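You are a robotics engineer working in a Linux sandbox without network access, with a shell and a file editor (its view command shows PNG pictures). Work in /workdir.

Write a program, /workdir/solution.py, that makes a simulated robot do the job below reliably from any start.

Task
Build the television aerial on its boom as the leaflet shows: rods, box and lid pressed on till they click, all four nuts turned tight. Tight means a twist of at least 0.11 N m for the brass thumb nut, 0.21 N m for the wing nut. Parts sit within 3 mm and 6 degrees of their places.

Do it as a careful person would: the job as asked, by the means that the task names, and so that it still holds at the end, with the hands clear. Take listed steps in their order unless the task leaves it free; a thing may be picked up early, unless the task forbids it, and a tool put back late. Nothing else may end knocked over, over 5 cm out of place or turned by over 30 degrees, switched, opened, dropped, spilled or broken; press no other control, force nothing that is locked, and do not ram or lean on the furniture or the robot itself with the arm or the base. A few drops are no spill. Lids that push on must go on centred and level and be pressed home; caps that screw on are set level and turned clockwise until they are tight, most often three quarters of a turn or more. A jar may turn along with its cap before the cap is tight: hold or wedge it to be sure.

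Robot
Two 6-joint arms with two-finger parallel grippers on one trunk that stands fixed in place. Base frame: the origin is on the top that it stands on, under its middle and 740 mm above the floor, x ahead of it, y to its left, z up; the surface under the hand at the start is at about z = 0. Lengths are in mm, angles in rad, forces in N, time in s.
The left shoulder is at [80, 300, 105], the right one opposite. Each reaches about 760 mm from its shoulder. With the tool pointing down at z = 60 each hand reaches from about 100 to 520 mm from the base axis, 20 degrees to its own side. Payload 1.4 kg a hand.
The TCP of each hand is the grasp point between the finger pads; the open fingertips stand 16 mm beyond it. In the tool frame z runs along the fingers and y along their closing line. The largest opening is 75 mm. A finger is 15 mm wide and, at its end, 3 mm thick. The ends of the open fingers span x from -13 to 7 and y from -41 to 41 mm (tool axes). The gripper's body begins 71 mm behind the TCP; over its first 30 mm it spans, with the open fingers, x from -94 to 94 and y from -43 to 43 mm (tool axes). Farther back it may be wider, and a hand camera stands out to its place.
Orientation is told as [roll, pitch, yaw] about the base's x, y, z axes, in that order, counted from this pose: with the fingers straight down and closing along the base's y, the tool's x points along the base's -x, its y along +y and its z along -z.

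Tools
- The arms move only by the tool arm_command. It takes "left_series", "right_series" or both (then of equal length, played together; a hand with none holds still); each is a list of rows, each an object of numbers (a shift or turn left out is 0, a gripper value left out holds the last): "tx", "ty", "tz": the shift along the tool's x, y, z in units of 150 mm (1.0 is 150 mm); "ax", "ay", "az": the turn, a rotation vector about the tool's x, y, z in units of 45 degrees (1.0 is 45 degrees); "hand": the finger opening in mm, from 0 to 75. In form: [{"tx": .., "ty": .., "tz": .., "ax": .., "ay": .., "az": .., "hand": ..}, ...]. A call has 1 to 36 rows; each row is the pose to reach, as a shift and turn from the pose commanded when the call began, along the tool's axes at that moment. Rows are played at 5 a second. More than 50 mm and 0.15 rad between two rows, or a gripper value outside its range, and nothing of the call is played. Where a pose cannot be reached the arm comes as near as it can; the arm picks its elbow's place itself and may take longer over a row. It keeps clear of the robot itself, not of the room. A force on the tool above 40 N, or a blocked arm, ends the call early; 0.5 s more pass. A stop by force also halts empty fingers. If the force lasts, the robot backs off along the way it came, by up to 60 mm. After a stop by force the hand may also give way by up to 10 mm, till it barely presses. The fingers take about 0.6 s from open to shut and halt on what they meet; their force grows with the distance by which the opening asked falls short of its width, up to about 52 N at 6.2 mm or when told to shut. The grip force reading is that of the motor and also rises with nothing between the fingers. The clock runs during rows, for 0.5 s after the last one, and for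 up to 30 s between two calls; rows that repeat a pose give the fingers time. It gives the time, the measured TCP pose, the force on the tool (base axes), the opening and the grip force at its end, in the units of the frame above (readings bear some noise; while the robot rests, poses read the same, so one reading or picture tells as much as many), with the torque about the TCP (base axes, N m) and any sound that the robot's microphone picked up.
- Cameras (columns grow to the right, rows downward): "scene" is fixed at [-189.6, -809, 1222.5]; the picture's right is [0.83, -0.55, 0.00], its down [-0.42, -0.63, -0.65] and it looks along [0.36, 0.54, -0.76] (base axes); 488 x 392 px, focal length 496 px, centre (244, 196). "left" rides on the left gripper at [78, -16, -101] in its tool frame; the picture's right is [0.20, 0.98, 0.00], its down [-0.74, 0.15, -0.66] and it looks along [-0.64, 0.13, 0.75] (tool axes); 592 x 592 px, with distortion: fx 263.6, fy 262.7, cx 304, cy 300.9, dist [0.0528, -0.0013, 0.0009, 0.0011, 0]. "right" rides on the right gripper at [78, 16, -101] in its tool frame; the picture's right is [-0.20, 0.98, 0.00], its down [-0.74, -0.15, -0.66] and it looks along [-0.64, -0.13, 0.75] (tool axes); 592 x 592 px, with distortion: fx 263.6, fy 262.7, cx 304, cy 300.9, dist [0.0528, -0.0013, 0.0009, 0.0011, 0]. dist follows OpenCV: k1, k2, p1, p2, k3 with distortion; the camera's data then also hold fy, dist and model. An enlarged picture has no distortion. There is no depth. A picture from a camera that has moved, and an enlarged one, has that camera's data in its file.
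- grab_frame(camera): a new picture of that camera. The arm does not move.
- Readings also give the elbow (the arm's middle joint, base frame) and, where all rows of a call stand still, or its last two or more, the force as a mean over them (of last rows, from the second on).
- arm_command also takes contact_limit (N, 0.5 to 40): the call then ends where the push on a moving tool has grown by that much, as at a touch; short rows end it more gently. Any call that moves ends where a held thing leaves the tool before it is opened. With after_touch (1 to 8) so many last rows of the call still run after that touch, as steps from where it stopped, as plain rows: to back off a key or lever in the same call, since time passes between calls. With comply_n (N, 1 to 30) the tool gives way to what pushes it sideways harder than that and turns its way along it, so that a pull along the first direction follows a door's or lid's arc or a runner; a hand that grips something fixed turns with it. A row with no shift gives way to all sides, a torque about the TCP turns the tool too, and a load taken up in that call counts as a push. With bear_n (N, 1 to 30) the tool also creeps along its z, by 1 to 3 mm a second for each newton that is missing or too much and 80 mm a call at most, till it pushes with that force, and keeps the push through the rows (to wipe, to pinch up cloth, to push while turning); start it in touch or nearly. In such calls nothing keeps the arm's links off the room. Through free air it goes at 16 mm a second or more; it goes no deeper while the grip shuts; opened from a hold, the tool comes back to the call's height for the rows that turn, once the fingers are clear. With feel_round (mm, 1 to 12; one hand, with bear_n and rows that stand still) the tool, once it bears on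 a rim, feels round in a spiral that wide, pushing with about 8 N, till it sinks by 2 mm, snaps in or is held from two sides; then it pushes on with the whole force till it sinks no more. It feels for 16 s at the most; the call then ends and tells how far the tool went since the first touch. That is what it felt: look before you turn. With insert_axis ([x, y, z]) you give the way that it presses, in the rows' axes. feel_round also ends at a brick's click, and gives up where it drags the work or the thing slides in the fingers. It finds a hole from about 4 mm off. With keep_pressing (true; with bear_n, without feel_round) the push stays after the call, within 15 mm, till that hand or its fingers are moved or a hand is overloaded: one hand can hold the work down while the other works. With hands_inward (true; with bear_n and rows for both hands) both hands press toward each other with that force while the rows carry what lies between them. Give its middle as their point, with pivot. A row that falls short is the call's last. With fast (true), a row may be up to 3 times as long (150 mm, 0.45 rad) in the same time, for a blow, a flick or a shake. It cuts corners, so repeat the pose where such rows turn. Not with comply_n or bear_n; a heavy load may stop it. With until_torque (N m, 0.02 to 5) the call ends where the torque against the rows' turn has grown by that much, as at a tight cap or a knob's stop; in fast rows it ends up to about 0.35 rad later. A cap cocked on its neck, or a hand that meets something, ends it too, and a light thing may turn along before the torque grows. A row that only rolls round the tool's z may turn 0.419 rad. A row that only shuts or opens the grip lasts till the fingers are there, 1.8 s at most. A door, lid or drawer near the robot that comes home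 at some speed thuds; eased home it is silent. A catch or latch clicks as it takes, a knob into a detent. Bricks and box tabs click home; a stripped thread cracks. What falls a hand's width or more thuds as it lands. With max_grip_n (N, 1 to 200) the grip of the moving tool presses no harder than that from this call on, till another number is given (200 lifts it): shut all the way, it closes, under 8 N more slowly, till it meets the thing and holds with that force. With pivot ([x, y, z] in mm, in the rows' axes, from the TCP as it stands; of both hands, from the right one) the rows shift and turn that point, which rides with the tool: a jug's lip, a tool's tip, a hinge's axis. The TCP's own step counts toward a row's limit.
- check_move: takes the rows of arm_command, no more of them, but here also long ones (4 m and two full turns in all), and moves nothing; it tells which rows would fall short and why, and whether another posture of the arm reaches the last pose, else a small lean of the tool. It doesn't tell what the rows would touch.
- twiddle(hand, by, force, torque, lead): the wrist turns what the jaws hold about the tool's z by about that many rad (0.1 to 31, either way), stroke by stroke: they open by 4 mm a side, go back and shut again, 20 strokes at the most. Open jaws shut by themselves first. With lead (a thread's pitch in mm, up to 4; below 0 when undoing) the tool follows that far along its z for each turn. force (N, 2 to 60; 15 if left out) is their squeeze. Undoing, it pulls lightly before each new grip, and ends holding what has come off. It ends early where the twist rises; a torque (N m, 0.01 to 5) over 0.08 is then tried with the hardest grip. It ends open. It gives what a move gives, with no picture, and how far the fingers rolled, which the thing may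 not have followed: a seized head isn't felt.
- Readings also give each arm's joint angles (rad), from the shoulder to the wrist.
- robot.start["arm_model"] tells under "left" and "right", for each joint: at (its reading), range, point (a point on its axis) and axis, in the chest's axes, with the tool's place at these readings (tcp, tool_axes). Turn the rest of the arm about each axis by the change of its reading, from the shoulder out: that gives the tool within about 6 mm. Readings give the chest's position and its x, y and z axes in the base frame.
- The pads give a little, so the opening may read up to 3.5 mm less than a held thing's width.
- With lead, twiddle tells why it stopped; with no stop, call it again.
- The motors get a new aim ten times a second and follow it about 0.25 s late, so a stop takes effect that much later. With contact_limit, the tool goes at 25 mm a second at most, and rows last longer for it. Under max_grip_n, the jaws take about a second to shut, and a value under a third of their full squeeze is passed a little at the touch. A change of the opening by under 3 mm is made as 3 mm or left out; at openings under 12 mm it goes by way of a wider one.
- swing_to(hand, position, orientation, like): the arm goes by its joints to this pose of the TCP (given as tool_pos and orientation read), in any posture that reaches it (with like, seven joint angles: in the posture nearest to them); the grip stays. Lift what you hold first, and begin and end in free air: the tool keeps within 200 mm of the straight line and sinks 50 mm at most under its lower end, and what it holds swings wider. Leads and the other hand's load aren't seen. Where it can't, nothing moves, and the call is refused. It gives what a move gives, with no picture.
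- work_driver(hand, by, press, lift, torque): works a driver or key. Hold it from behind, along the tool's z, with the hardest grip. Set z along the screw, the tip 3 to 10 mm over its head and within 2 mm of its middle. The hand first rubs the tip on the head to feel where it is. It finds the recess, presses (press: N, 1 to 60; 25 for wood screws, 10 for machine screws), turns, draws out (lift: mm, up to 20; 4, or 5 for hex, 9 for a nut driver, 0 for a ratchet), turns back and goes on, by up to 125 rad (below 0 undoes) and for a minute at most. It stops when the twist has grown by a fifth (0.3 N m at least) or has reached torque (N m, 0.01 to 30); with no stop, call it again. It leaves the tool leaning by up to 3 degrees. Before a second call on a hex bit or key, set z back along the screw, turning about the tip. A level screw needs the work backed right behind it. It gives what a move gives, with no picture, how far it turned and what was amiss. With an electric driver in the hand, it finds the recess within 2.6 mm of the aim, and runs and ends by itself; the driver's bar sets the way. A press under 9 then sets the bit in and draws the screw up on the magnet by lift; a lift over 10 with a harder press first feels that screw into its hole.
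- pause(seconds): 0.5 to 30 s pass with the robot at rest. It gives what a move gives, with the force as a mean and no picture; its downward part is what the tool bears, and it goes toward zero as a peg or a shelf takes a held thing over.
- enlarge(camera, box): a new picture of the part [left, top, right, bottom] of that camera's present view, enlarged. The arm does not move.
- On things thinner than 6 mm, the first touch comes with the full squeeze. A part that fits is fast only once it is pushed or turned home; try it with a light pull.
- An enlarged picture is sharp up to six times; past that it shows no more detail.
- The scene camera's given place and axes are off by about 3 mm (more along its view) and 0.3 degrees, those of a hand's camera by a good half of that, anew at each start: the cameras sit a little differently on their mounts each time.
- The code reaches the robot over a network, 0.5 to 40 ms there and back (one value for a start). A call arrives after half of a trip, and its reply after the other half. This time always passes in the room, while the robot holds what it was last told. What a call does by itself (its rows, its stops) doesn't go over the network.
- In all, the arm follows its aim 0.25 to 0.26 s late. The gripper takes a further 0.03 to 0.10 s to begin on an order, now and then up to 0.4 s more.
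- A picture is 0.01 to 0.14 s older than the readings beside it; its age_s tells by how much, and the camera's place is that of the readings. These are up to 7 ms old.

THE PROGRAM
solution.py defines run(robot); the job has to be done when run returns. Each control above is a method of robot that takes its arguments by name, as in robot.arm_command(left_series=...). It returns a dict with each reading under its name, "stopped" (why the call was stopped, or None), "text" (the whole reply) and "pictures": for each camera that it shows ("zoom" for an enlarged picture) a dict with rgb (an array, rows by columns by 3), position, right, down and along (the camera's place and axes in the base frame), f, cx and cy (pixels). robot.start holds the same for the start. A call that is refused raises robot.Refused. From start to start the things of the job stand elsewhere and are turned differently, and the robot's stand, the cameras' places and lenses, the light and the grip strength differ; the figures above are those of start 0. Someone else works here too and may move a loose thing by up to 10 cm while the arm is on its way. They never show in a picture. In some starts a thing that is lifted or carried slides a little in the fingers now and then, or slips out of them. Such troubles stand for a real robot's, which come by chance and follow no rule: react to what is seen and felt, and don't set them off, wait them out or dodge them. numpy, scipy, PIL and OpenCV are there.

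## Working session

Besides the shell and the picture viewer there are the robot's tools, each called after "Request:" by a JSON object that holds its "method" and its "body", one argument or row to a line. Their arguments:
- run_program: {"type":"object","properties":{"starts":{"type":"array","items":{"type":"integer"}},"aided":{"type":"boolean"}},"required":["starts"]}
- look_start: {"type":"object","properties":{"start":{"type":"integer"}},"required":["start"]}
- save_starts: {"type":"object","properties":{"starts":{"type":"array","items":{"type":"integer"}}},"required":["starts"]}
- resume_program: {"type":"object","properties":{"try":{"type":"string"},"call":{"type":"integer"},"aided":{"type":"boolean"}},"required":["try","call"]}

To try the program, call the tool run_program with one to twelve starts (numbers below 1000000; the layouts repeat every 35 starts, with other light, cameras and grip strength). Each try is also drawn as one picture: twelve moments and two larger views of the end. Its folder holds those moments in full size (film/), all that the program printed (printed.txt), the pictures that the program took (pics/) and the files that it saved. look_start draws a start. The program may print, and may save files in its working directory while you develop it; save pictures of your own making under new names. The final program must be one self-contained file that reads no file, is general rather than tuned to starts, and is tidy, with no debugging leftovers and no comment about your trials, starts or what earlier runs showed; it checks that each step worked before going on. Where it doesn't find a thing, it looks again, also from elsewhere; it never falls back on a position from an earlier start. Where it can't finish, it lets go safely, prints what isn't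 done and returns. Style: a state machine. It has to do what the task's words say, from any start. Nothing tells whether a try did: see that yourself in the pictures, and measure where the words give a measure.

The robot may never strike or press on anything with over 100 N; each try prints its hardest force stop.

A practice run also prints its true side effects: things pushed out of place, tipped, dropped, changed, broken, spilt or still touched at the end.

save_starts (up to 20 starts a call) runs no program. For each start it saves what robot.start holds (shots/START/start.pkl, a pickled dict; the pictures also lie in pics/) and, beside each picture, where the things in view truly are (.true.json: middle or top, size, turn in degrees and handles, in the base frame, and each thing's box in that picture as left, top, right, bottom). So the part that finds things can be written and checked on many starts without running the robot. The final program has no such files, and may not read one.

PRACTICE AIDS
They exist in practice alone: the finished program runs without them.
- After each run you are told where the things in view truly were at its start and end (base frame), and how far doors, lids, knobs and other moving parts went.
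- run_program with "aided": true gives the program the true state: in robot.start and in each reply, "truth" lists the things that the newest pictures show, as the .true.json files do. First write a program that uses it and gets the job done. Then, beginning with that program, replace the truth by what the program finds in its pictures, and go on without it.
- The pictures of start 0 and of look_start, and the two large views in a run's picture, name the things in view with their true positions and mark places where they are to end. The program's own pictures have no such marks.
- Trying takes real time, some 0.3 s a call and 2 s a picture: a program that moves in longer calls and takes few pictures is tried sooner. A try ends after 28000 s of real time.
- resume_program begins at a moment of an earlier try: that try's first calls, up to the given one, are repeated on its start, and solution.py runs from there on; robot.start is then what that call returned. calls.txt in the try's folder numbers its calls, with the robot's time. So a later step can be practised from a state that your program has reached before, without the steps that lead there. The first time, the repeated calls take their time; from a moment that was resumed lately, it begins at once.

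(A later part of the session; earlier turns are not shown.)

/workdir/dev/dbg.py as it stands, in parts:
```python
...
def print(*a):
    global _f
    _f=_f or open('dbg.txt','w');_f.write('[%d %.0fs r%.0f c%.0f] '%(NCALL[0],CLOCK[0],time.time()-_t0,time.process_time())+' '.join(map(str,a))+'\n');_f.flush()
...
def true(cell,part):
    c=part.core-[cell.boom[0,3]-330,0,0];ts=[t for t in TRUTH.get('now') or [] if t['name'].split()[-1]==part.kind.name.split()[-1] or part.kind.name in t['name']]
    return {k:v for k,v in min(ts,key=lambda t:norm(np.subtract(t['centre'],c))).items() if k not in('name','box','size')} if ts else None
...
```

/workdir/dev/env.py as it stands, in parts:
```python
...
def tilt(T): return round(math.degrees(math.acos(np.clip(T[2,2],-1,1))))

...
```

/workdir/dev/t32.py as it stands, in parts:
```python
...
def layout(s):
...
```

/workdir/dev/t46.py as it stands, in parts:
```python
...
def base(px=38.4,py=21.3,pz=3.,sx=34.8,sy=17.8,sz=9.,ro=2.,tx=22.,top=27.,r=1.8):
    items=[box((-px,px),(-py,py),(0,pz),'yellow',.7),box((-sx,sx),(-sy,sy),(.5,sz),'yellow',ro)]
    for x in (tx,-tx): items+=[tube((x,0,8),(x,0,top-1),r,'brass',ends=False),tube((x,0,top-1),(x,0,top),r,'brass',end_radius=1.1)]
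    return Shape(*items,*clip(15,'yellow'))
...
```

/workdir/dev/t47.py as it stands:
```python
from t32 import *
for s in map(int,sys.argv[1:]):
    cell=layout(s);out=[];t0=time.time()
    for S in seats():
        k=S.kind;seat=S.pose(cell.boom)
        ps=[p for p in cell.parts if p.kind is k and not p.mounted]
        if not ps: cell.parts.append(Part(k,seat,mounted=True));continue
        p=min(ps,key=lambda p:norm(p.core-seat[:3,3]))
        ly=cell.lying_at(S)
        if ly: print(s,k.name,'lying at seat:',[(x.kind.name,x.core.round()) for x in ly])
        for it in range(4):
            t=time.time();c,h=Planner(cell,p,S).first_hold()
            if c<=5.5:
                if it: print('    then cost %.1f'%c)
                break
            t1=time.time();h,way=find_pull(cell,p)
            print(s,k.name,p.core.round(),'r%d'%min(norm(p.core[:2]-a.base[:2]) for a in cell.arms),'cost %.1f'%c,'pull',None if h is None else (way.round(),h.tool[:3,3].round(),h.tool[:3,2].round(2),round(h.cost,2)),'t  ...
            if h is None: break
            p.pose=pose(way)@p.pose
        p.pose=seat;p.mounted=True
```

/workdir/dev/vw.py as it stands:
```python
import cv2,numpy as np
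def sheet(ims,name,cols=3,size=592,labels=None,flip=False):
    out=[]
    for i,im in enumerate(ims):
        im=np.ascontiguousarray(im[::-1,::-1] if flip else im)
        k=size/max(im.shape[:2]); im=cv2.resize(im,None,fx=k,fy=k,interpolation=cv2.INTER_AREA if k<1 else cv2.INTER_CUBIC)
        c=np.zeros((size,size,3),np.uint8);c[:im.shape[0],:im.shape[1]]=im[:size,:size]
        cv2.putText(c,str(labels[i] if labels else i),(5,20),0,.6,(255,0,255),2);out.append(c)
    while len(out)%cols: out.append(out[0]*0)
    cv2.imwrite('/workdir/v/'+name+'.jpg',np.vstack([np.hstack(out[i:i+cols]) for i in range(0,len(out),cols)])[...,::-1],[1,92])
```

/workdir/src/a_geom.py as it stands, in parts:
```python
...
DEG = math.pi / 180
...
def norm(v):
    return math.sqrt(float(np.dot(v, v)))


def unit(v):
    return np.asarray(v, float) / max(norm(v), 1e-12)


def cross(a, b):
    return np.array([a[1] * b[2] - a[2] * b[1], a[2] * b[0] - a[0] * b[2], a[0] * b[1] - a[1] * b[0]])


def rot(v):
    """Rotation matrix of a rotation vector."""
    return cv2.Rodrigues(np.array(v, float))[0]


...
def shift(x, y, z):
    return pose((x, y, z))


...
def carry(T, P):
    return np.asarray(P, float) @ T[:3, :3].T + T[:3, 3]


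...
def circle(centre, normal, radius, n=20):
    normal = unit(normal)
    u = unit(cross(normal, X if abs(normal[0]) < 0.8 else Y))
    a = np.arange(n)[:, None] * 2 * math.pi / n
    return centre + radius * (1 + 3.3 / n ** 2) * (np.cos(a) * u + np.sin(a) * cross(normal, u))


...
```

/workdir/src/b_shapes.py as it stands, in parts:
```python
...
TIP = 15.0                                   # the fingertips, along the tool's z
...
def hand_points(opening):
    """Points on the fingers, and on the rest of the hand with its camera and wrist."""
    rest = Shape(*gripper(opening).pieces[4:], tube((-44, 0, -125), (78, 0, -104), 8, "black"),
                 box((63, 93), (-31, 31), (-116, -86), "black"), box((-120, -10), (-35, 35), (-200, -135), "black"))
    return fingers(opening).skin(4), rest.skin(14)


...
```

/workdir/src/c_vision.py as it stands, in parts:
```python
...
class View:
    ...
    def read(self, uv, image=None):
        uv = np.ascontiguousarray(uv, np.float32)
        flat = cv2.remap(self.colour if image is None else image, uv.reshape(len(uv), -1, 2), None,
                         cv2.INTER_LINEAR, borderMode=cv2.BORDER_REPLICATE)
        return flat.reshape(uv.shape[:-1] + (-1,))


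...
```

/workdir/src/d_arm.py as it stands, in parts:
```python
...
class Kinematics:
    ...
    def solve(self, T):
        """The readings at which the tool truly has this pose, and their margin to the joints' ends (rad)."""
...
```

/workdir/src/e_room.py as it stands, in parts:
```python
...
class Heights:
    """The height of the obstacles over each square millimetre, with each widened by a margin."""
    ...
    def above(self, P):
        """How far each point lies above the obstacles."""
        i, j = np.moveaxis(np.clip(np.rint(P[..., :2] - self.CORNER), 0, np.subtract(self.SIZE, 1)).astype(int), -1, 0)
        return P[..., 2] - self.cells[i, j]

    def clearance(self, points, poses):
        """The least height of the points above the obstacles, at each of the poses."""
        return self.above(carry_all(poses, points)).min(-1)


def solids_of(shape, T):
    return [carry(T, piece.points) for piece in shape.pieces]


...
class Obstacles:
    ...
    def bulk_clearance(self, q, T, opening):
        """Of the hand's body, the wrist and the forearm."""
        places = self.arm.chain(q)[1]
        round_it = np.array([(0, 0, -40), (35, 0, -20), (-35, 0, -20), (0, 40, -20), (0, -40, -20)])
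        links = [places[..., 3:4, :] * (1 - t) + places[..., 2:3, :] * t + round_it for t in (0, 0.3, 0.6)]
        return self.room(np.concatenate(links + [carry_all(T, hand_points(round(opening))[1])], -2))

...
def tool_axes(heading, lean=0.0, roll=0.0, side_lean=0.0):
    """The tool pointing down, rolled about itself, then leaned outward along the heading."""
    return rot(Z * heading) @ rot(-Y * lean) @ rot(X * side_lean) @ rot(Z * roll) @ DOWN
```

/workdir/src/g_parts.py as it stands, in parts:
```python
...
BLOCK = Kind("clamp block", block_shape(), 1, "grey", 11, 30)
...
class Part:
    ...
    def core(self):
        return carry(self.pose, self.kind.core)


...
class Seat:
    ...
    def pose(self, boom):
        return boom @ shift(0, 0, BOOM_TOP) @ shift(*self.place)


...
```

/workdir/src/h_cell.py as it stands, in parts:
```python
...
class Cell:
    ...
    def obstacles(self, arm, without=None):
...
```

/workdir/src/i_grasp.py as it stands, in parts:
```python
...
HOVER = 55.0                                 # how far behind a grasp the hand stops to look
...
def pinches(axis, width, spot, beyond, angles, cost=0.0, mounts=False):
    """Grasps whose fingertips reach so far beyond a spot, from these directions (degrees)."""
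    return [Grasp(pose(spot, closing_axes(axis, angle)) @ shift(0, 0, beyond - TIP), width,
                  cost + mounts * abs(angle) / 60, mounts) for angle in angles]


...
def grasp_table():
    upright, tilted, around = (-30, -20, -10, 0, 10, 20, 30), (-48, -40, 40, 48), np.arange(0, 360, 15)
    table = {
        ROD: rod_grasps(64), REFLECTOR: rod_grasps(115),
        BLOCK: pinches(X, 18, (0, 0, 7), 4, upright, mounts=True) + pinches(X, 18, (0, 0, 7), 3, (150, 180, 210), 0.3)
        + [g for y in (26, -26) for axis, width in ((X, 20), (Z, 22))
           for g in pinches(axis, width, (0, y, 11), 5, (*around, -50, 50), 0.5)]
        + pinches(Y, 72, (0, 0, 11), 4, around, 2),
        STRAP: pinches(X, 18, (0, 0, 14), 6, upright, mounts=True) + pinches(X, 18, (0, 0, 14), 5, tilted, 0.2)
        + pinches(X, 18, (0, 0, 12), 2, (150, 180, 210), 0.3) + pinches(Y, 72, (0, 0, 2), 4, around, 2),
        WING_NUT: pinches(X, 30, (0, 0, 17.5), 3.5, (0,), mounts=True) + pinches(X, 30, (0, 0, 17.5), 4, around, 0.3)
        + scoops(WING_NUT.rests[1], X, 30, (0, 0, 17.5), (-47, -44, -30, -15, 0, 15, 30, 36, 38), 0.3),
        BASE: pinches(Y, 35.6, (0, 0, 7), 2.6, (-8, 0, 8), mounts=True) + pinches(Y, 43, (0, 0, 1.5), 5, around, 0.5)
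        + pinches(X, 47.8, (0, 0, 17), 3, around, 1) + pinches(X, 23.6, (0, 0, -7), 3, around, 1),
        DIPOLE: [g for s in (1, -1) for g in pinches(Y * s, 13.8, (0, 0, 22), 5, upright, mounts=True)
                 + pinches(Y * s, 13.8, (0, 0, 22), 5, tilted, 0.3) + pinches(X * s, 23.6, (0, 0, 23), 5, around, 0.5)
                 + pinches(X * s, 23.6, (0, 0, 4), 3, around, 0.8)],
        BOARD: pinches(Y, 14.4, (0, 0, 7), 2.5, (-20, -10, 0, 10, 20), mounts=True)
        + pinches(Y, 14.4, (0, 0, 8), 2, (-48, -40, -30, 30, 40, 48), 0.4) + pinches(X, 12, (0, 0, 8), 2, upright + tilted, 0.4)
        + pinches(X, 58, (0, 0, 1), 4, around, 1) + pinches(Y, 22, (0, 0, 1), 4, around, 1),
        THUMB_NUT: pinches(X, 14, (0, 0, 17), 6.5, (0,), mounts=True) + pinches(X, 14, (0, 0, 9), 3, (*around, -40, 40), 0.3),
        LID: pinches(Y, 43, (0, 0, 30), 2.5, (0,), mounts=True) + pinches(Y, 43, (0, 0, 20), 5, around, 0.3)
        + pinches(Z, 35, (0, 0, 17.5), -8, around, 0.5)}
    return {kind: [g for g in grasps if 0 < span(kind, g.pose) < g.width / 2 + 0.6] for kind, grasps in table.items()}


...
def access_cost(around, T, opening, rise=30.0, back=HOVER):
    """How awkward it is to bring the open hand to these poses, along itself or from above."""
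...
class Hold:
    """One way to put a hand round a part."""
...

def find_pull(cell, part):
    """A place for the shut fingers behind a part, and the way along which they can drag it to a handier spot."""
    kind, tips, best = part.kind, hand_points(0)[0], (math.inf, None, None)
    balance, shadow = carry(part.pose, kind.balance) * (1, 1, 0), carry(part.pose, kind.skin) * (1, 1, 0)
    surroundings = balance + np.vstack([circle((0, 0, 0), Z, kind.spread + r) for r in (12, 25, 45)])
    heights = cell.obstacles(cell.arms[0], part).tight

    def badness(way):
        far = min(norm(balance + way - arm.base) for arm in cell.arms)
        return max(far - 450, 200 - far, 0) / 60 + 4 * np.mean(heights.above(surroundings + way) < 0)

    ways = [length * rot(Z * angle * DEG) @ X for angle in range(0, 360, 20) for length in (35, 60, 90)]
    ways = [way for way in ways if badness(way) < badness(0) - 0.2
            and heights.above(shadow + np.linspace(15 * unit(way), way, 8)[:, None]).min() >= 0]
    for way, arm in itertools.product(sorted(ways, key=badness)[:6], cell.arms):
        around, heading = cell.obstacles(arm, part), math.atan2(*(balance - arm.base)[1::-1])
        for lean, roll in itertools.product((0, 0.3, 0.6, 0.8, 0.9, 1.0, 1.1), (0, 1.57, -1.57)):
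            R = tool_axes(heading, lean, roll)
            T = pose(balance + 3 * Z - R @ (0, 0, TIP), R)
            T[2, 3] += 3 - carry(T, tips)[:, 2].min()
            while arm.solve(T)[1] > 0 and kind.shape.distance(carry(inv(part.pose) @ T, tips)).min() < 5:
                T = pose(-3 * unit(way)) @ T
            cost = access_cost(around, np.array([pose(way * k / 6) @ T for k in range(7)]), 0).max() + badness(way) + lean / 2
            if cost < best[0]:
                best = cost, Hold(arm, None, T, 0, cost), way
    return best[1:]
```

View /workdir/v/a.jpg

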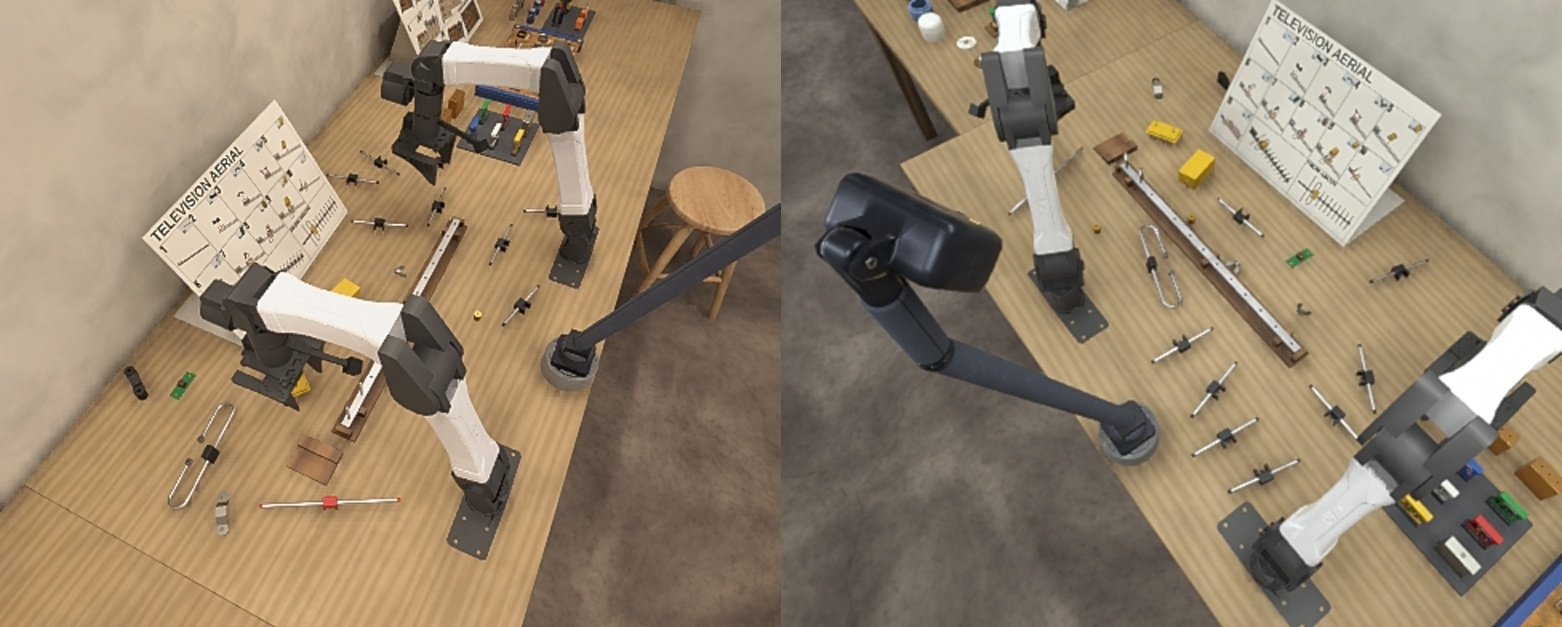

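```bash
cd /workdir/dev && export OMP_NUM_THREADS=1 OPENBLAS_NUM_THREADS=1 && cat > t48.py <<'E'
from t32 import *
cell=layout(7);arm=cell.arms[0];print(arm.base,arm.limits)
for roll in (0,0.8,1.57,2.4,3.14):
  for lean in (0.4,.6,.7,.8,.9,1.0,1.1,1.2,1.3,1.4):
    R=tool_axes(0,lean,roll);best=None
    for r in range(500,800,2):
        T=pose(arm.base+(r,0,5)-R@(0,0,TIP),R)
        q,m=arm.solve(T)
        if m>0: best=r,carry(T,hand_points(30)[1])[:,2].min().round(),carry(T,hand_points(30)[0])[:,2].min().round(),q
    print(roll,lean,best)
for s in (7,9,2,16):
    cell=layout(s);print(s,cell.boom[:3,3],cell.leaflet[:3,3],[a.base for a in cell.arms],[(p.kind.name,p.core.round(),round(math.degrees(math.atan2(p.pose[1,1],p.pose[0,1]))),tilt(p.pose)) for p in cell.parts if min(norm(p.core[:2]-a.base[:2]) for a in cell.arms)>600])
E
python t48.py
```

```text
0.637850284576416
[ 60.1 300.    0. ] [[-2.58 -1.54  0.03 -1.54  0.03 -2.06]
 [ 3.02  2.06  3.05  1.54  3.11  2.06]]
0 0.4 (570, np.float64(62.0), np.float64(3.0), array([-0.  ,  1.16,  0.42,  1.14,  1.57, -0.  ]))
0 0.6 (622, np.float64(36.0), np.float64(2.0), array([-0.  ,  1.17,  0.48,  0.87,  1.57, -0.  ]))
0 0.7 (650, np.float64(22.0), np.float64(2.0), array([-0.  ,  1.22,  0.42,  0.78,  1.57, -0.  ]))
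0 0.8 (674, np.float64(9.0), np.float64(1.0), array([-0.  ,  1.23,  0.46,  0.63,  1.57, -0.  ]))
0 0.9 (698, np.float64(-5.0), np.float64(1.0), array([-0.  ,  1.27,  0.43,  0.51,  1.57, -0.  ]))
0 1.0 (718, np.float64(-19.0), np.float64(0.0), array([-0.  ,  1.28,  0.48,  0.34,  1.57, -0.  ]))
0 1.1 (738, np.float64(-32.0), np.float64(0.0), array([-0.  ,  1.34,  0.45,  0.22,  1.57, -0.  ]))
0 1.2 (754, np.float64(-45.0), np.float64(-0.0), array([-0.  ,  1.38,  0.46,  0.07,  1.57, -0.  ]))
0 1.3 (768, np.float64(-58.0), np.float64(-0.0), array([-0.  ,  1.43,  0.44, -0.06,  1.57, -0.  ]))
0 1.4 (778, np.float64(-69.0), np.float64(-0.0), array([-0.  ,  1.48,  0.43, -0.2 ,  1.57, -0.  ]))
0.8 0.4 (582, np.float64(52.0), np.float64(-1.0), array([-0.06,  1.16,  0.45,  1.11,  1.55,  0.75]))
0.8 0.6 (636, np.float64(39.0), np.float64(-4.0), array([-0.06,  1.21,  0.42,  0.89,  1.54,  0.75]))
0.8 0.7 (660, np.float64(26.0), np.float64(-5.0), array([-0.06,  1.21,  0.47,  0.73,  1.53,  0.76]))
0.8 0.8 (684, np.float64(13.0), np.float64(-7.0), array([-0.05,  1.24,  0.47,  0.6 ,  1.53,  0.76]))
0.8 0.9 (706, np.float64(-0.0), np.float64(-8.0), array([-0.05,  1.27,  0.48,  0.46,  1.53,  0.77]))
0.8 1.0 (726, np.float64(-14.0), np.float64(-9.0), array([-0.05,  1.31,  0.48,  0.32,  1.53,  0.77]))
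0.8 1.1 (744, np.float64(-27.0), np.float64(-10.0), array([-0.05,  1.36,  0.47,  0.19,  1.52,  0.78]))
0.8 1.2 (758, np.float64(-40.0), np.float64(-10.0), array([-0.05,  1.39,  0.49,  0.04,  1.52,  0.78]))
0.8 1.3 (770, np.float64(-52.0), np.float64(-11.0), array([-0.05,  1.44,  0.47, -0.1 ,  1.52,  0.79]))
0.8 1.4 (778, np.float64(-64.0), np.float64(-15.0), array([-0.05,  1.49,  0.46, -0.25,  1.52,  0.79]))
1.57 0.4 (612, np.float64(49.0), np.float64(-2.0), array([-0.08,  1.17,  0.48,  1.07,  1.54,  1.5 ]))
1.57 0.6 (664, np.float64(35.0), np.float64(-5.0), array([-0.08,  1.24,  0.44,  0.84,  1.53,  1.51]))
1.57 0.7 (688, np.float64(28.0), np.float64(-6.0), array([-0.08,  1.28,  0.42,  0.72,  1.52,  1.51]))
1.57 0.8 (708, np.float64(21.0), np.float64(-8.0), array([-0.08,  1.28,  0.48,  0.55,  1.52,  1.52]))
1.57 0.9 (728, np.float64(13.0), np.float64(-9.0), array([-0.07,  1.33,  0.46,  0.42,  1.51,  1.52]))
1.57 1.0 (746, np.float64(6.0), np.float64(-10.0), array([-0.07,  1.39,  0.42,  0.31,  1.51,  1.53]))
1.57 1.1 (760, np.float64(-2.0), np.float64(-11.0), array([-0.07,  1.44,  0.41,  0.16,  1.5 ,  1.54]))
1.57 1.2 (770, np.float64(-10.0), np.float64(-11.0), array([-0.07,  1.47,  0.44,  0.  ,  1.5 ,  1.54]))
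1.57 1.3 (776, np.float64(-17.0), np.float64(-15.0), array([-0.07,  1.49,  0.48, -0.16,  1.5 ,  1.55]))
1.57 1.4 (780, np.float64(-26.0), np.float64(-22.0), array([-0.07,  1.55,  0.46, -0.3 ,  1.5 ,  1.56]))
2.4 0.4 None
2.4 0.6 None
2.4 0.7 None
2.4 0.8 None
2.4 0.9 None
2.4 1.0 None
2.4 1.1 None
2.4 1.2 None
2.4 1.3 None
2.4 1.4 None
3.14 0.4 None
3.14 0.6 None
3.14 0.7 None
3.14 0.8 None
3.14 0.9 None
3.14 1.0 None
3.14 1.1 None
3.14 1.2 None
3.14 1.3 None
3.14 1.4 None
7 [330.  20.   0.] [585.    18.11   0.  ] [array([ 60.1, 300. ,   0. ]), array([  60.1, -300. ,    0. ])] [('board', array([659., 347.,   3.]), 2, 0), ('clamp block', array([738., 383.,  11.]), -31, 0)]
9 [330. 220.   0.] [585.  276.9   0. ] [array([ 60., 300.,   0.]), array([  60., -300.,    0.])] [('clamp block', array([687., 575.,  11.]), 86, 0), ('strap', array([548., 672.,   6.]), -118, 0), ('rod', array([619., -47.,   8.]), -104, 90)]
2 [330.  60.   0.] [585.   100.34   0.  ] [array([ 59.9, 300. ,   0. ]), array([  59.9, -300. ,    0. ])] [('rod', array([ 696., -170.,    8.]), -86, 90)]
16 [ 330. -180.    0.] [ 585.   -192.26    0.  ] [array([ 60.1, 300.1,   0. ]), array([  60.1, -299.9,    0. ])] [('rod', array([ 686., -519.,    8.]), 1, 90)]
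```

```bash
cd /workdir/dev && export OMP_NUM_THREADS=1 OPENBLAS_NUM_THREADS=1 && cat ../src/a_geom.py | sed -n 1,226p
```

```text
import copy
import functools
import itertools
import math
from dataclasses import dataclass, field

import cv2
import numpy as np
from scipy.spatial import ConvexHull
from scipy.spatial.transform import Rotation

# ---------------------------------------------------------------------------
# Rigid motions (4 x 4 matrices, mm and rad)
# ---------------------------------------------------------------------------

X, Y, Z = np.eye(3)
DEG = math.pi / 180
DOWN = np.diag([-1.0, 1.0, -1.0])          # tool axes at orientation [0, 0, 0]


def norm(v):
    return math.sqrt(float(np.dot(v, v)))


def unit(v):
    return np.asarray(v, float) / max(norm(v), 1e-12)


def cross(a, b):
    return np.array([a[1] * b[2] - a[2] * b[1], a[2] * b[0] - a[0] * b[2], a[0] * b[1] - a[1] * b[0]])


def rot(v):
    """Rotation matrix of a rotation vector."""
    return cv2.Rodrigues(np.array(v, float))[0]


def rotvec(R):
    return Rotation.from_matrix(R).as_rotvec()


def pose(p=(0, 0, 0), R=None):
    T = np.eye(4)
    T[:3, 3] = p
    if R is not None:
        T[:3, :3] = R
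    return T


def shift(x, y, z):
    return pose((x, y, z))


def turn(axis, angle):
    return pose(R=rot(np.asarray(axis, float) * angle))


def inv(T):
    return pose(-T[:3, :3].T @ T[:3, 3], T[:3, :3].T)


def carry(T, P):
    return np.asarray(P, float) @ T[:3, :3].T + T[:3, 3]


def carry_all(poses, P):
    """The points, carried by each of a stack of poses."""
    return P @ poses[..., :3, :3].swapaxes(-1, -2) + poses[..., None, :3, 3]


def nudge(T, d):
    """T shifted by d[:3] and turned by d[3:] about its own origin, along the outer axes."""
    return pose(T[:3, 3] + d[:3], rot(d[3:]) @ T[:3, :3])


def gap(A, B):
    """The nudge that takes A to B."""
    return np.r_[B[:3, 3] - A[:3, 3], rotvec(B[:3, :3] @ A[:3, :3].T)]


def lever(arm):
    """Turns a nudge about one point into the same nudge about the point that lies arm beyond it."""
    M = np.eye(6)
    M[:3, 3:] = np.cross(np.eye(3), arm).T
    return M


def apart(A, B):
    """Distance and angle between two poses."""
    d = gap(A, B)
    return norm(d[:3]), norm(d[3:])


def angle_between(a, b):
    return math.atan2(norm(cross(a, b)), float(np.dot(a, b)))


def wrap(a):
    return (a + math.pi) % (2 * math.pi) - math.pi


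# ---------------------------------------------------------------------------
# Shapes: unions of convex pieces, with the edges that a camera can see
# ---------------------------------------------------------------------------

class Piece:
    """A convex solid.  An edge is a row of: two ends, two face normals, a crease flag."""

    def __init__(self, points, tone, along=None, creases=True):
        points = np.asarray(points, float)
        hull = ConvexHull(points)
        eq = hull.equations
        rows = []
        for i, (tri, beside) in enumerate(zip(hull.simplices, hull.neighbors)):
            for k, j in enumerate(beside):
                bend = eq[i, :3] @ eq[j, :3]
                a, b = points[np.delete(tri, k)]
                if j > i and bend < 0.99999 and (along is None or abs(unit(b - a) @ along) > 0.9):
                    rows.append(np.r_[a, b, eq[i, :3], eq[j, :3], creases and bend < 0.9])
        self.edges, self.tone, self.weight = np.array(rows), tone, 1.0
        self.points, self.triangles = points[hull.vertices], points[hull.simplices]
        self.planes, self.volume = np.unique(eq.round(5), axis=0), hull.volume
        self.centre = (points.min(0) + points.max(0)) / 2
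        self.radius = np.linalg.norm(points - self.centre, axis=1).max()


class Rim:
    """The edge round an opening in a flat face."""

    def __init__(self, corners, normal, weight=1.0):
        n = np.tile(unit(normal), (len(corners), 1))
        self.edges = np.c_[corners, np.roll(corners, 1, 0), n, n, np.ones(len(corners))]
        self.tone, self.weight, self.points = "hole", weight, None


def hole(centre, normal, radius, weight=1.5):
    return Rim(circle(centre, normal, radius, 16), normal, weight)


def circle(centre, normal, radius, n=20):
    normal = unit(normal)
    u = unit(cross(normal, X if abs(normal[0]) < 0.8 else Y))
    a = np.arange(n)[:, None] * 2 * math.pi / n
    return centre + radius * (1 + 3.3 / n ** 2) * (np.cos(a) * u + np.sin(a) * cross(normal, u))


def box(xs, ys, zs, tone, rounding=0.0):
    corners = np.array(list(itertools.product(sorted(xs), sorted(ys), sorted(zs))), float)
    if not rounding:
        return Piece(corners, tone)
    out = np.sign(corners - corners.mean(0))
    ways = [unit(w) for w in itertools.product((0, 1), repeat=3) if any(w)]
    return Piece([c + rounding * s * (1.03 * w - 1) for c, s in zip(corners, out) for w in ways],
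                 tone, creases=False)


def tube(a, b, radius, tone, ends=True, end_radius=None):
    a, b = np.array(a, float), np.array(b, float)
    points = np.r_[circle(a, b - a, radius), circle(b, b - a, end_radius or radius)]
    return Piece(points, tone, None if ends else unit(b - a))


def prism(outline, axis, span, tone):
    """A flat outline, given in the other two axes, drawn out along one axis."""
    return Piece([np.insert(np.array(p, float), axis, s) for p in outline for s in span], tone)


def weighted(weight, item):
    """The item, with its edges counting this much in a fit."""
    item.weight = weight
    return item


def displaced(item, offset):
    item = copy.copy(item)
    item.edges = item.edges + np.r_[offset, offset, np.zeros(7)]
    if item.points is not None:
        item.points, item.triangles, item.centre = item.points + offset, item.triangles + offset, item.centre + offset
        item.planes = item.planes - np.outer(item.planes[:, :3] @ offset, (0, 0, 0, 1))
    return item


class Shape:
    def __init__(self, *items):
        self.items = items
        self.pieces = [p for p in items if p.points is not None]
        self.edges = np.vstack([np.c_[p.edges, np.full(len(p.edges), p.weight)] for p in items])
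        self.tones = np.concatenate([[p.tone] * len(p.edges) for p in items])
        self.points = np.vstack([p.points for p in self.pieces])
        self.centres = np.array([p.centre for p in self.pieces])
        self.radii = np.array([p.radius for p in self.pieces])
        self.radius = np.linalg.norm(self.points, axis=1).max()

    def hides(self, P, eye, margin=-0.06):
        """Which of the points P lie behind or inside the shape, seen from the eye."""
        hidden = np.zeros(len(P), bool)
        ray = eye - P
        length = np.einsum("ij,ij->i", ray, ray)
        for piece in self.pieces:
            to = piece.centre - P
            t = np.clip(np.einsum("ij,ij->i", to, ray) / length, 0, 1)
            off = to - t[:, None] * ray
            near = np.flatnonzero(~hidden & (np.einsum("ij,ij->i", off, off) < (piece.radius + 1 + margin) ** 2))
            if len(near):
                height = P[near] @ piece.planes[:, :3].T + piece.planes[:, 3] - margin
                rate = ray[near] @ piece.planes[:, :3].T
                t = -height / np.where(np.abs(rate) < 1e-9, 1e-9, rate)
                enter = np.where(rate <= -1e-9, t, 0).max(1)
                hidden[near] = np.maximum(enter, 0) < np.where(rate > -1e-9, t, 1).min(1)
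        return hidden

    def skin(self, spacing):
        """Points spread over the surface, about this far apart."""
        points, triangles = [self.points], np.vstack([p.triangles for p in self.pieces])
        steps = 1 + (1.5 * np.linalg.norm(triangles - np.roll(triangles, 1, 1), axis=2).max(1) / spacing).astype(int)
        for n in np.unique(steps):
            i, j = np.triu_indices(n + 1)
            points.append((np.c_[i, j - i, n - j] / n @ triangles[steps == n]).reshape(-1, 3))
        points = np.vstack(points)
        return points[np.unique(np.floor(points / spacing) @ (1e6, 1e3, 1), return_index=True)[1]]

    def distance(self, P):
        """A lower bound of each point's distance from the shape (below 0 inside)."""
        return np.min([(P @ p.planes[:, :3].T + p.planes[:, 3]).max(1) for p in self.pieces], axis=0)
```

```bash
cd /workdir && export OMP_NUM_THREADS=1 OPENBLAS_NUM_THREADS=1 && python - <<'E'
s=open('src/i_grasp.py').read()
i=s.index('def find_pull')
s=s[:i]+'''def find_pull(cell, part):
    """A place for the shut fingers behind a part, and the way along which they can drag it to a handier spot."""
    kind, tips, best = part.kind, hand_points(0)[0], (math.inf, None, None)
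    balance, skin = carry(part.pose, kind.balance) * (1, 1, 0), carry(part.pose, kind.skin)
    surroundings = balance + np.vstack([circle((0, 0, 0), Z, kind.spread + r) for r in (12, 25, 45)])
    heights, body = cell.obstacles(cell.arms[0], part).tight, Heights(solids_of(kind.shape, part.pose), 3)

    def badness(way):
        far = min(norm(balance + way - arm.base) for arm in cell.arms)
        return max(far - 450, 200 - far, 0) / 60 + 4 * np.mean(heights.above(surroundings + way) < 0)

    def hooks(arm, way):
        """Tool poses just behind the part, from which the fingers catch it; and what each costs."""
        heading, ahead = math.atan2(*(balance - arm.base)[1::-1]), unit(way)
        for lean, roll, height, side in itertools.product((0, 0.3, 0.6, 0.7, 0.8, 0.9, 1.0), np.linspace(-1.6, 1.6, 7),
                                                          (3, skin[:, 2].max() / 2), (0, 0.7, -0.7)):
            R = tool_axes(heading, lean, roll)
            T = pose(balance + side * kind.spread * cross(Z, ahead) - R @ (0, 0, TIP), R)
            T[2, 3] += height - carry(T, tips)[:, 2].min()
            backs = np.arange(-20, 70, 2.0)[:, None] * ahead
            touching = np.flatnonzero(body.above(carry(T, tips) - backs[:, None]).min(1) < -3)
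            if len(touching):
                yield pose(-backs[touching[-1]] - 6 * ahead) @ T, lean / 2 + abs(side) + height / 20

    ways = [length * rot(Z * angle * DEG) @ X for angle in range(0, 360, 15) for length in (35, 60, 90)]
    ways = [way for way in ways if badness(way) < badness(0) - 0.2
            and heights.above(skin * (1, 1, 0) + np.linspace(15 * unit(way), way, 8)[:, None]).min() >= 0]
    for way, arm in itertools.product(sorted(ways, key=badness)[:8], cell.arms):
        if norm(balance - arm.base) < 760:
            tools, costs = (np.array(column) for column in zip(*hooks(arm, way)))
            around = cell.obstacles(arm, part)
            costs += badness(way) + np.max([access_cost(around, pose(way * k / 4) @ tools, 0) for k in range(5)], axis=0)
            if costs.min() < best[0]:
                best = costs.min(), Hold(arm, None, tools[np.argmin(costs)], 0, costs.min()), way
    return best[1:]


'''
open('src/i_grasp.py','w').write(s)
E
cd dev && (python t47.py 7 0 1 2 5 > /tmp/a.txt 2>&1 &  python t47.py 9 16 18 > /tmp/b.txt 2>&1; wait; cat /tmp/a.txt /tmp/b.txt)
```

```text
0.5781095027923584
7 clamp block [738. 383.  11.] r682 cost inf pull (array([-64.,  64.,   0.]), array([721., 358.,  15.]), array([ 0.71,  0.09, -0.7 ]), np.float64(4.34)) t 0.4 4.6
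    then cost 3.3
0 rod [ 587. -437.    8.] r544 cost 6.6 pull (array([-87.,  23.,   0.]), array([ 649., -454.,   18.]), array([ 0.62, -0.16, -0.76]), np.float64(0.57)) t 2.0 6.5
    then cost 3.8
1 wing nut [ 595. -346.    6.] r537 cost 7.6 pull (array([-87.,  23.,   0.]), array([ 617., -353.,   17.]), array([ 0.56, -0.05, -0.83]), np.float64(0.52)) t 0.8 6.4
    then cost 4.7
5 rod [ 619. -514.    8.] r598 cost 5.9 pull (array([-78.,  45.,   0.]), array([ 639., -527.,   17.]), array([ 0.53, -0.2 , -0.83]), np.float64(1.45)) t 1.2 6.0
    then cost 4.1
0.563101053237915
9 clamp block [687. 575.  11.] r684 cost inf pull None t 0.4 4.6
18 dipole lying at seat: [('board', array([193.,   4.,   3.]))]
```

```bash
cd /workdir/dev && export OMP_NUM_THREADS=1 OPENBLAS_NUM_THREADS=1 && cat > t49.py <<'E'
from t32 import *
_ac=access_cost
def access_cost2(around,T,opening,rise=30.,back=HOVER):
    poses = np.array([T, T @ shift(0, 0, -15), T @ shift(0, 0, -back), shift(0, 0, rise) @ T])
    q, margin = around.arm.solve(poses)
    tips = around.tight.clearance(hand_points(opening)[0], poses).min(0)
    bulk = around.bulk_clearance(q, poses, opening)
    m=margin.min(0)
    ok=m>0.004
    if n[0]%5==0:
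      print(len(T),'reach',ok.sum(),'tips',(ok&(tips>0)).sum(),'bulk',(ok&(bulk.min(0)>3)).sum(), 'bulk0',(ok&(bulk[0]>3)).sum())
      for i in np.flatnonzero(ok)[np.argsort(-bulk.min(0)[ok])][:3]: print('   ',T[i,:3,3].round(),T[i,:3,2].round(2),q[0,i].round(2),m[i].round(3),bulk[:,i].round())
    n[0]+=1
    return _ac(around,T,opening,rise,back)
n=[0]
import env
env.access_cost=access_cost2
cell=layout(int(sys.argv[1]))
p=[p for p in cell.parts if p.kind is BLOCK][0]
print(find_pull(cell,p)[1])
E
python t49.py 9 | head -20; python t49.py 7 | head -20;  python - <<'E'
import json,glob
for s in (7,9):
  for f in glob.glob(f'/workdir/shots/{s}/pics/*scene.true.json'):
    d=json.load(open(f))
    for t in (d if isinstance(d,list) else d['things']):
        if 'block' in t['name'] or 'leaf' in t['name']: print(s,t)
E
```

```text
0.6817967891693115
294 reach 28 tips 12 bulk 0 bulk0 0
    [703. 570.  24.] [ 0.77  0.34 -0.54] [-0.39  1.19  0.63  0.29  1.59  0.01] 0.021 [-64. -41.  -8. -34.]
    [709. 570.  23.] [ 0.77  0.34 -0.54] [-0.43  1.22  0.6   0.29  1.56  0.53] 0.012 [-116.  -89.  -11.  -86.]
    [709. 549.  24.] [ 0.77  0.34 -0.54] [-0.36  1.17  0.67  0.27  1.62  0.03] 0.045 [-122.  -96.  -40.  -92.]
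294 reach 17 tips 10 bulk 0 bulk0 0
    [706. 556.  24.] [ 0.77  0.34 -0.54] [-0.37  1.17  0.68  0.27  1.61  0.02] 0.051 [-112.  -88.  -38.  -82.]
    [708. 557.  23.] [ 0.77  0.34 -0.54] [-0.41  1.16  0.73  0.23  1.57  0.54] 0.087 [-116.  -84.  -20.  -86.]
    [708. 579.  21.] [ 0.77  0.34 -0.54] [-0.47  1.18  0.74  0.19  1.52  1.04] 0.11 [-134. -107.  -30. -104.]
294 reach 38 tips 9 bulk 0 bulk0 0
    [702. 563.  24.] [ 0.77  0.34 -0.54] [-0.38  1.16  0.69  0.26  1.6   0.02] 0.062 [-112.  -85.   -8.  -82.]
    [705. 540.  21.] [ 0.77  0.34 -0.54] [-0.41  1.05  0.99  0.07  1.57  1.07] 0.325 [-115.  -88.  -37.  -85.]
    [708. 561.  23.] [ 0.77  0.34 -0.54] [-0.42  1.17  0.69  0.25  1.57  0.53] 0.064 [-116.  -84.   -7.  -86.]
294 reach 28 tips 12 bulk 0 bulk0 0
    [703. 570.  24.] [ 0.77  0.34 -0.54] [-0.39  1.19  0.63  0.29  1.59  0.01] 0.021 [-64. -41.  -8. -34.]
    [709. 570.  23.] [ 0.77  0.34 -0.54] [-0.43  1.22  0.6   0.29  1.56  0.53] 0.012 [-116.  -89.  -11.  -86.]
    [709. 549.  24.] [ 0.77  0.34 -0.54] [-0.36  1.17  0.67  0.27  1.62  0.03] 0.045 [-122.  -96.  -40.  -92.]
294 reach 17 tips 10 bulk 0 bulk0 0
    [706. 556.  24.] [ 0.77  0.34 -0.54] [-0.37  1.17  0.68  0.27  1.61  0.02] 0.051 [-112.  -88.  -38.  -82.]
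    [708. 557.  23.] [ 0.77  0.34 -0.54] [-0.41  1.16  0.73  0.23  1.57  0.54] 0.087 [-116.  -84.  -20.  -86.]
0.6722893714904785
294 reach 19 tips 15 bulk 7 bulk0 7
    [743. 399.  22.] [ 0.78  0.1  -0.62] [-0.23  1.1   0.9   0.22  1.49  1.53] 0.234 [29. 38. 63. 59.]
    [736. 401.  24.] [ 0.78  0.1  -0.62] [-0.09  1.1   0.81  0.3   1.6  -1.04] 0.147 [21. 30. 43. 51.]
    [781. 388.  21.] [ 0.84  0.1  -0.54] [-0.05  1.28  0.62  0.22  1.63 -1.56] 0.041 [19. 27. 43. 49.]
218 reach 11 tips 3 bulk 3 bulk0 4
    [726. 407.  25.] [ 0.71  0.09 -0.7 ] [-0.1   1.16  0.63  0.53  1.59 -1.05] 0.008 [33. 44. 60. 63.]
    [735. 401.  24.] [ 0.78  0.1  -0.62] [-0.09  1.1   0.82  0.3   1.6  -1.04] 0.152 [21. 30. 43. 51.]
    [784. 372.  21.] [ 0.84  0.1  -0.54] [-0.17  1.28  0.61  0.22  1.53  1.58] 0.04 [19. 27. 38. 49.]
284 reach 59 tips 54 bulk 29 bulk0 29
    [704. 377.  26.] [ 0.64  0.08 -0.76] [-0.05  1.11  0.66  0.65  1.62 -1.01] 0.016 [43. 49. 57. 73.]
    [704. 377.  18.] [ 0.64  0.08 -0.76] [-0.05  1.11  0.69  0.62  1.62 -1.01] 0.042 [35. 41. 49. 65.]
    [703. 377.  25.] [ 0.71  0.09 -0.7 ] [-0.05  0.98  0.97  0.36  1.62 -1.01] 0.282 [33. 34. 41. 63.]
218 reach 11 tips 3 bulk 3 bulk0 4
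    [726. 407.  25.] [ 0.71  0.09 -0.7 ] [-0.1   1.16  0.63  0.53  1.59 -1.05] 0.008 [33. 44. 60. 63.]
    [735. 401.  24.] [ 0.78  0.1  -0.62] [-0.09  1.1   0.82  0.3   1.6  -1.04] 0.152 [21. 30. 43. 51.]
    [784. 372.  21.] [ 0.84  0.1  -0.54] [-0.17  1.28  0.61  0.22  1.53  1.58] 0.04 [19. 27. 38. 49.]
294 reach 19 tips 15 bulk 7 bulk0 7
    [743. 399.  22.] [ 0.78  0.1  -0.62] [-0.23  1.1   0.9   0.22  1.49  1.53] 0.234 [29. 38. 63. 59.]
    [736. 401.  24.] [ 0.78  0.1  -0.62] [-0.09  1.1   0.81  0.3   1.6  -1.04] 0.147 [21. 30. 43. 51.]
7 {'name': 'mast clamp block', 'centre': [738.0, 383.0, 11.0], 'size': [72.0, 20.0, 22.0], 'yaw': -31.0, 'tilt': 0, 'foot_top_z': [0.0, 22.0], 'box': [77, 229, 93, 250]}
9 {'name': 'mast clamp block', 'centre': [687.0, 575.0, 11.0], 'size': [72.0, 20.0, 22.0], 'yaw': -94.0, 'tilt': 0, 'foot_top_z': [0.0, 22.0], 'box': [272, 44, 281, 57]}
```

```bash
cd /workdir && export OMP_NUM_THREADS=1 OPENBLAS_NUM_THREADS=1 && python - <<'E'
s=open('src/i_grasp.py').read()
i=s.index('def find_pull')
s=s[:i]+'''def find_pull(cell, part):
    """A place for the shut fingers behind a part, and the way along which they can drag it to a handier spot."""
    kind, best = part.kind, (math.inf, None, None)
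    balance, skin = carry(part.pose, kind.balance) * (1, 1, 0), carry(part.pose, kind.skin)
    surroundings = balance + np.vstack([circle((0, 0, 0), Z, kind.spread + r) for r in (12, 25, 45)])
    heights, body = cell.obstacles(cell.arms[0], part).tight, Heights(solids_of(kind.shape, part.pose), 1)
    tips = hand_points(0)[0][hand_points(0)[0][:, 2] > -25]

    def badness(way):
        far = min(norm(balance + way - arm.base) for arm in cell.arms)
        return max(far - 450, 200 - far, 0) / 60 + 4 * np.mean(heights.above(surroundings + way) < 0)

    def way_cost(way):
        """A long part follows the fingers best when it lies across the way."""
        return badness(way) + np.ptp(skin @ way) / np.ptp(skin @ cross(Z, way))

    def hooks(arm, ahead, swings):
        """Tool poses just behind the part, from which the fingers catch it; and what each costs."""
        heading, backs = math.atan2(*(balance - arm.base)[1::-1]), np.arange(-20, 70, 2.0)[:, None] * ahead
        for swing, lean, roll, height in itertools.product(swings, (0, 0.3, 0.6, 0.7, 0.8, 0.9, 1.0), np.linspace(-1.6, 1.6, 7),
                                                           (3, skin[:, 2].max() / 2)):
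            R = tool_axes(heading + swing, lean, roll)
            T = pose(balance - R @ (0, 0, TIP), R)
            T[2, 3] += height - carry(T, tips)[:, 2].min()
            touching = np.flatnonzero(body.above(carry(T, tips) - backs[:, None]).min(1) < -2)
            if len(touching):
                yield pose(-backs[touching[-1]] - 7 * ahead) @ T, lean / 2 + abs(swing) + height / 20

    ways = [length * rot(Z * angle * DEG) @ X for angle in range(0, 360, 15) for length in (35, 60, 90)]
    ways = [way for way in ways if badness(way) < badness(0) - 0.2
            and heights.above(skin * (1, 1, 0) + np.linspace(15 * unit(way), way, 8)[:, None]).min() >= 0]
    for swings, way, arm in itertools.product(((0,), (0.2, -0.2), (0.4, -0.4)), sorted(ways, key=way_cost)[:8], cell.arms):
        if norm(balance - arm.base) < 760 and way_cost(way) + 4 * swings[0] + 0.5 < best[0]:
            tools, costs = (np.array(column) for column in zip(*hooks(arm, unit(way), swings)))
            around = cell.obstacles(arm, part)
            costs += way_cost(way) + np.max([access_cost(around, pose(way * k / 4) @ tools, 0) for k in range(5)], axis=0)
            if costs.min() < best[0]:
                best = costs.min(), Hold(arm, None, tools[np.argmin(costs)], 0, costs.min()), way
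    return best[1:]


'''
s=s.replace('''        + pinches(Y, 72, (0, 0, 11), 4, around, 2),
''','''        + [g for y in (26, -26) for g in pinches(X, 20, (0, y, 16), 4, (-52, -48, 48, 52), 0.8)]
        + pinches(Y, 72, (0, 0, 11), 4, around, 2),
''')
open('src/i_grasp.py','w').write(s)
E
cd dev && (python t47.py 7 0 1 2 5 > /tmp/a.txt 2>&1 &  python t47.py 9 16 18 > /tmp/b.txt 2>&1; wait; cat /tmp/a.txt /tmp/b.txt)
```

```text
1.2089159488677979
0 rod [ 587. -437.    8.] r544 cost 6.6 pull (array([-23.,  87.,   0.]), array([ 592., -472.,   18.]), array([ 0.29, -0.07, -0.96]), np.float64(1.82)) t 2.1 0.4
    then cost 3.6
1 wing nut [ 595. -346.    6.] r537 cost 7.6 pull (array([-87.,  23.,   0.]), array([ 618., -353.,   17.]), array([ 0.56, -0.05, -0.83]), np.float64(1.52)) t 1.0 0.2
    then cost 4.7
5 rod [ 619. -514.    8.] r598 cost 5.9 pull (array([-64.,  64.,   0.]), array([ 637., -537.,   17.]), array([ 0.53, -0.2 , -0.83]), np.float64(2.64)) t 1.3 0.2
    then cost 3.4
1.040395736694336
9 clamp block [687. 575.  11.] r684 cost inf pull None t 0.5 4.4
18 dipole lying at seat: [('board', array([193.,   4.,   3.]))]
```

```bash
cd /workdir/dev && export OMP_NUM_THREADS=1 OPENBLAS_NUM_THREADS=1 && sed -i 's/if n\[0\]%5==0:/if n[0]%5==0 and ok.any():/; s/\[:3\]: print/[:1]: print/' t49.py && python t49.py 9 | head -50; python - <<'E'
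import cv2,numpy as np
im=cv2.imread('/workdir/shots/9/pics/000_left.png');sc=cv2.imread('/workdir/shots/9/pics/000_scene.png')[0:170,190:380]
cv2.imwrite('/workdir/v/a.jpg',np.hstack([im,cv2.resize(sc,(660,592),interpolation=cv2.INTER_CUBIC)]))
E
```

```text
0.7687168121337891
98 reach 9 tips 4 bulk 0 bulk0 0
    [702. 570.  24.] [ 0.77  0.34 -0.54] [-0.39  1.18  0.65  0.28  1.59  0.01] 0.032 [-64. -41.  -8. -34.]
98 reach 6 tips 2 bulk 0 bulk0 0
    [713. 580.  21.] [ 0.77  0.34 -0.54] [-0.47  1.22  0.66  0.23  1.52  1.04] 0.056 [-134. -107.  -30. -104.]
98 reach 12 tips 7 bulk 0 bulk0 0
    [703. 562.  24.] [ 0.77  0.34 -0.54] [-0.38  1.17  0.68  0.27  1.6   0.02] 0.053 [-112.  -85.   -8.  -82.]
98 reach 9 tips 4 bulk 0 bulk0 0
    [702. 570.  24.] [ 0.77  0.34 -0.54] [-0.39  1.18  0.65  0.28  1.59  0.01] 0.032 [-64. -41.  -8. -34.]
98 reach 12 tips 7 bulk 0 bulk0 0
    [703. 562.  24.] [ 0.77  0.34 -0.54] [-0.38  1.17  0.68  0.27  1.6   0.02] 0.053 [-112.  -85.   -8.  -82.]
98 reach 6 tips 2 bulk 0 bulk0 0
    [713. 580.  21.] [ 0.77  0.34 -0.54] [-0.47  1.22  0.66  0.23  1.52  1.04] 0.056 [-134. -107.  -30. -104.]
98 reach 9 tips 4 bulk 0 bulk0 0
    [702. 570.  24.] [ 0.77  0.34 -0.54] [-0.39  1.18  0.65  0.28  1.59  0.01] 0.032 [-64. -41.  -8. -34.]
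98 reach 12 tips 7 bulk 0 bulk0 0
    [703. 562.  24.] [ 0.77  0.34 -0.54] [-0.38  1.17  0.68  0.27  1.6   0.02] 0.053 [-112.  -85.   -8.  -82.]
196 reach 17 tips 8 bulk 0 bulk0 0
    [714. 572.  21.] [ 0.82  0.18 -0.54] [-0.51  1.23  0.7   0.2   1.32  1.43] 0.095 [-109.  -73.    0.  -79.]
196 reach 9 tips 7 bulk 0 bulk0 0
    [707. 581.  24.] [ 0.82  0.18 -0.54] [-0.41  1.22  0.6   0.31  1.4  -0.64] 0.008 [-115.  -88.  -11.  -85.]
196 reach 21 tips 7 bulk 0 bulk0 0
    [703. 565.  24.] [ 0.82  0.18 -0.54] [-0.43  1.19  0.63  0.3   1.39 -0.12] 0.02 [-8. -0. 11.  0.]
196 reach 17 tips 8 bulk 0 bulk0 0
    [714. 572.  21.] [ 0.82  0.18 -0.54] [-0.51  1.23  0.7   0.2   1.32  1.43] 0.095 [-109.  -73.    0.  -79.]
196 reach 21 tips 7 bulk 0 bulk0 0
    [703. 565.  24.] [ 0.82  0.18 -0.54] [-0.43  1.19  0.63  0.3   1.39 -0.12] 0.02 [-8. -0. 11.  0.]
196 reach 9 tips 7 bulk 0 bulk0 0
    [707. 581.  24.] [ 0.82  0.18 -0.54] [-0.41  1.22  0.6   0.31  1.4  -0.64] 0.008 [-115.  -88.  -11.  -85.]
196 reach 17 tips 8 bulk 0 bulk0 0
    [714. 572.  21.] [ 0.82  0.18 -0.54] [-0.51  1.23  0.7   0.2   1.32  1.43] 0.095 [-109.  -73.    0.  -79.]
196 reach 21 tips 7 bulk 0 bulk0 0
    [703. 565.  24.] [ 0.82  0.18 -0.54] [-0.43  1.19  0.63  0.3   1.39 -0.12] 0.02 [-8. -0. 11.  0.]
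196 reach 8 tips 4 bulk 0 bulk0 0
    [704. 575.  22.] [ 0.78  0.01 -0.62] [-0.42  1.11  0.87  0.28  1.26 -1.86] 0.176 [-107.  -79.    2.  -77.]
196 reach 7 tips 7 bulk 0 bulk0 0
    [706. 583.  21.] [ 0.84  0.01 -0.54] [-0.44  1.09  0.98  0.08  1.22 -1.84] 0.196 [-100.  -66.    5.  -70.]
196 reach 15 tips 5 bulk 0 bulk0 0
    [704. 567.  23.] [ 0.72  0.01 -0.7 ] [-0.4   1.18  0.64  0.53  1.3  -1.88] 0.027 [-103.  -74.    0.  -73.]
196 reach 8 tips 4 bulk 0 bulk0 0
    [704. 575.  22.] [ 0.78  0.01 -0.62] [-0.42  1.11  0.87  0.28  1.26 -1.86] 0.176 [-107.  -79.    2.  -77.]
196 reach 15 tips 5 bulk 0 bulk0 0
    [704. 567.  23.] [ 0.72  0.01 -0.7 ] [-0.4   1.18  0.64  0.53  1.3  -1.88] 0.027 [-103.  -74.    0.  -73.]
196 reach 7 tips 7 bulk 0 bulk0 0
    [706. 583.  21.] [ 0.84  0.01 -0.54] [-0.44  1.09  0.98  0.08  1.22 -1.84] 0.196 [-100.  -66.    5.  -70.]
196 reach 8 tips 4 bulk 0 bulk0 0
    [704. 575.  22.] [ 0.78  0.01 -0.62] [-0.42  1.11  0.87  0.28  1.26 -1.86] 0.176 [-107.  -79.    2.  -77.]
196 reach 15 tips 5 bulk 0 bulk0 0
    [704. 567.  23.] [ 0.72  0.01 -0.7 ] [-0.4   1.18  0.64  0.53  1.3  -1.88] 0.027 [-103.  -74.    0.  -73.]
None
```

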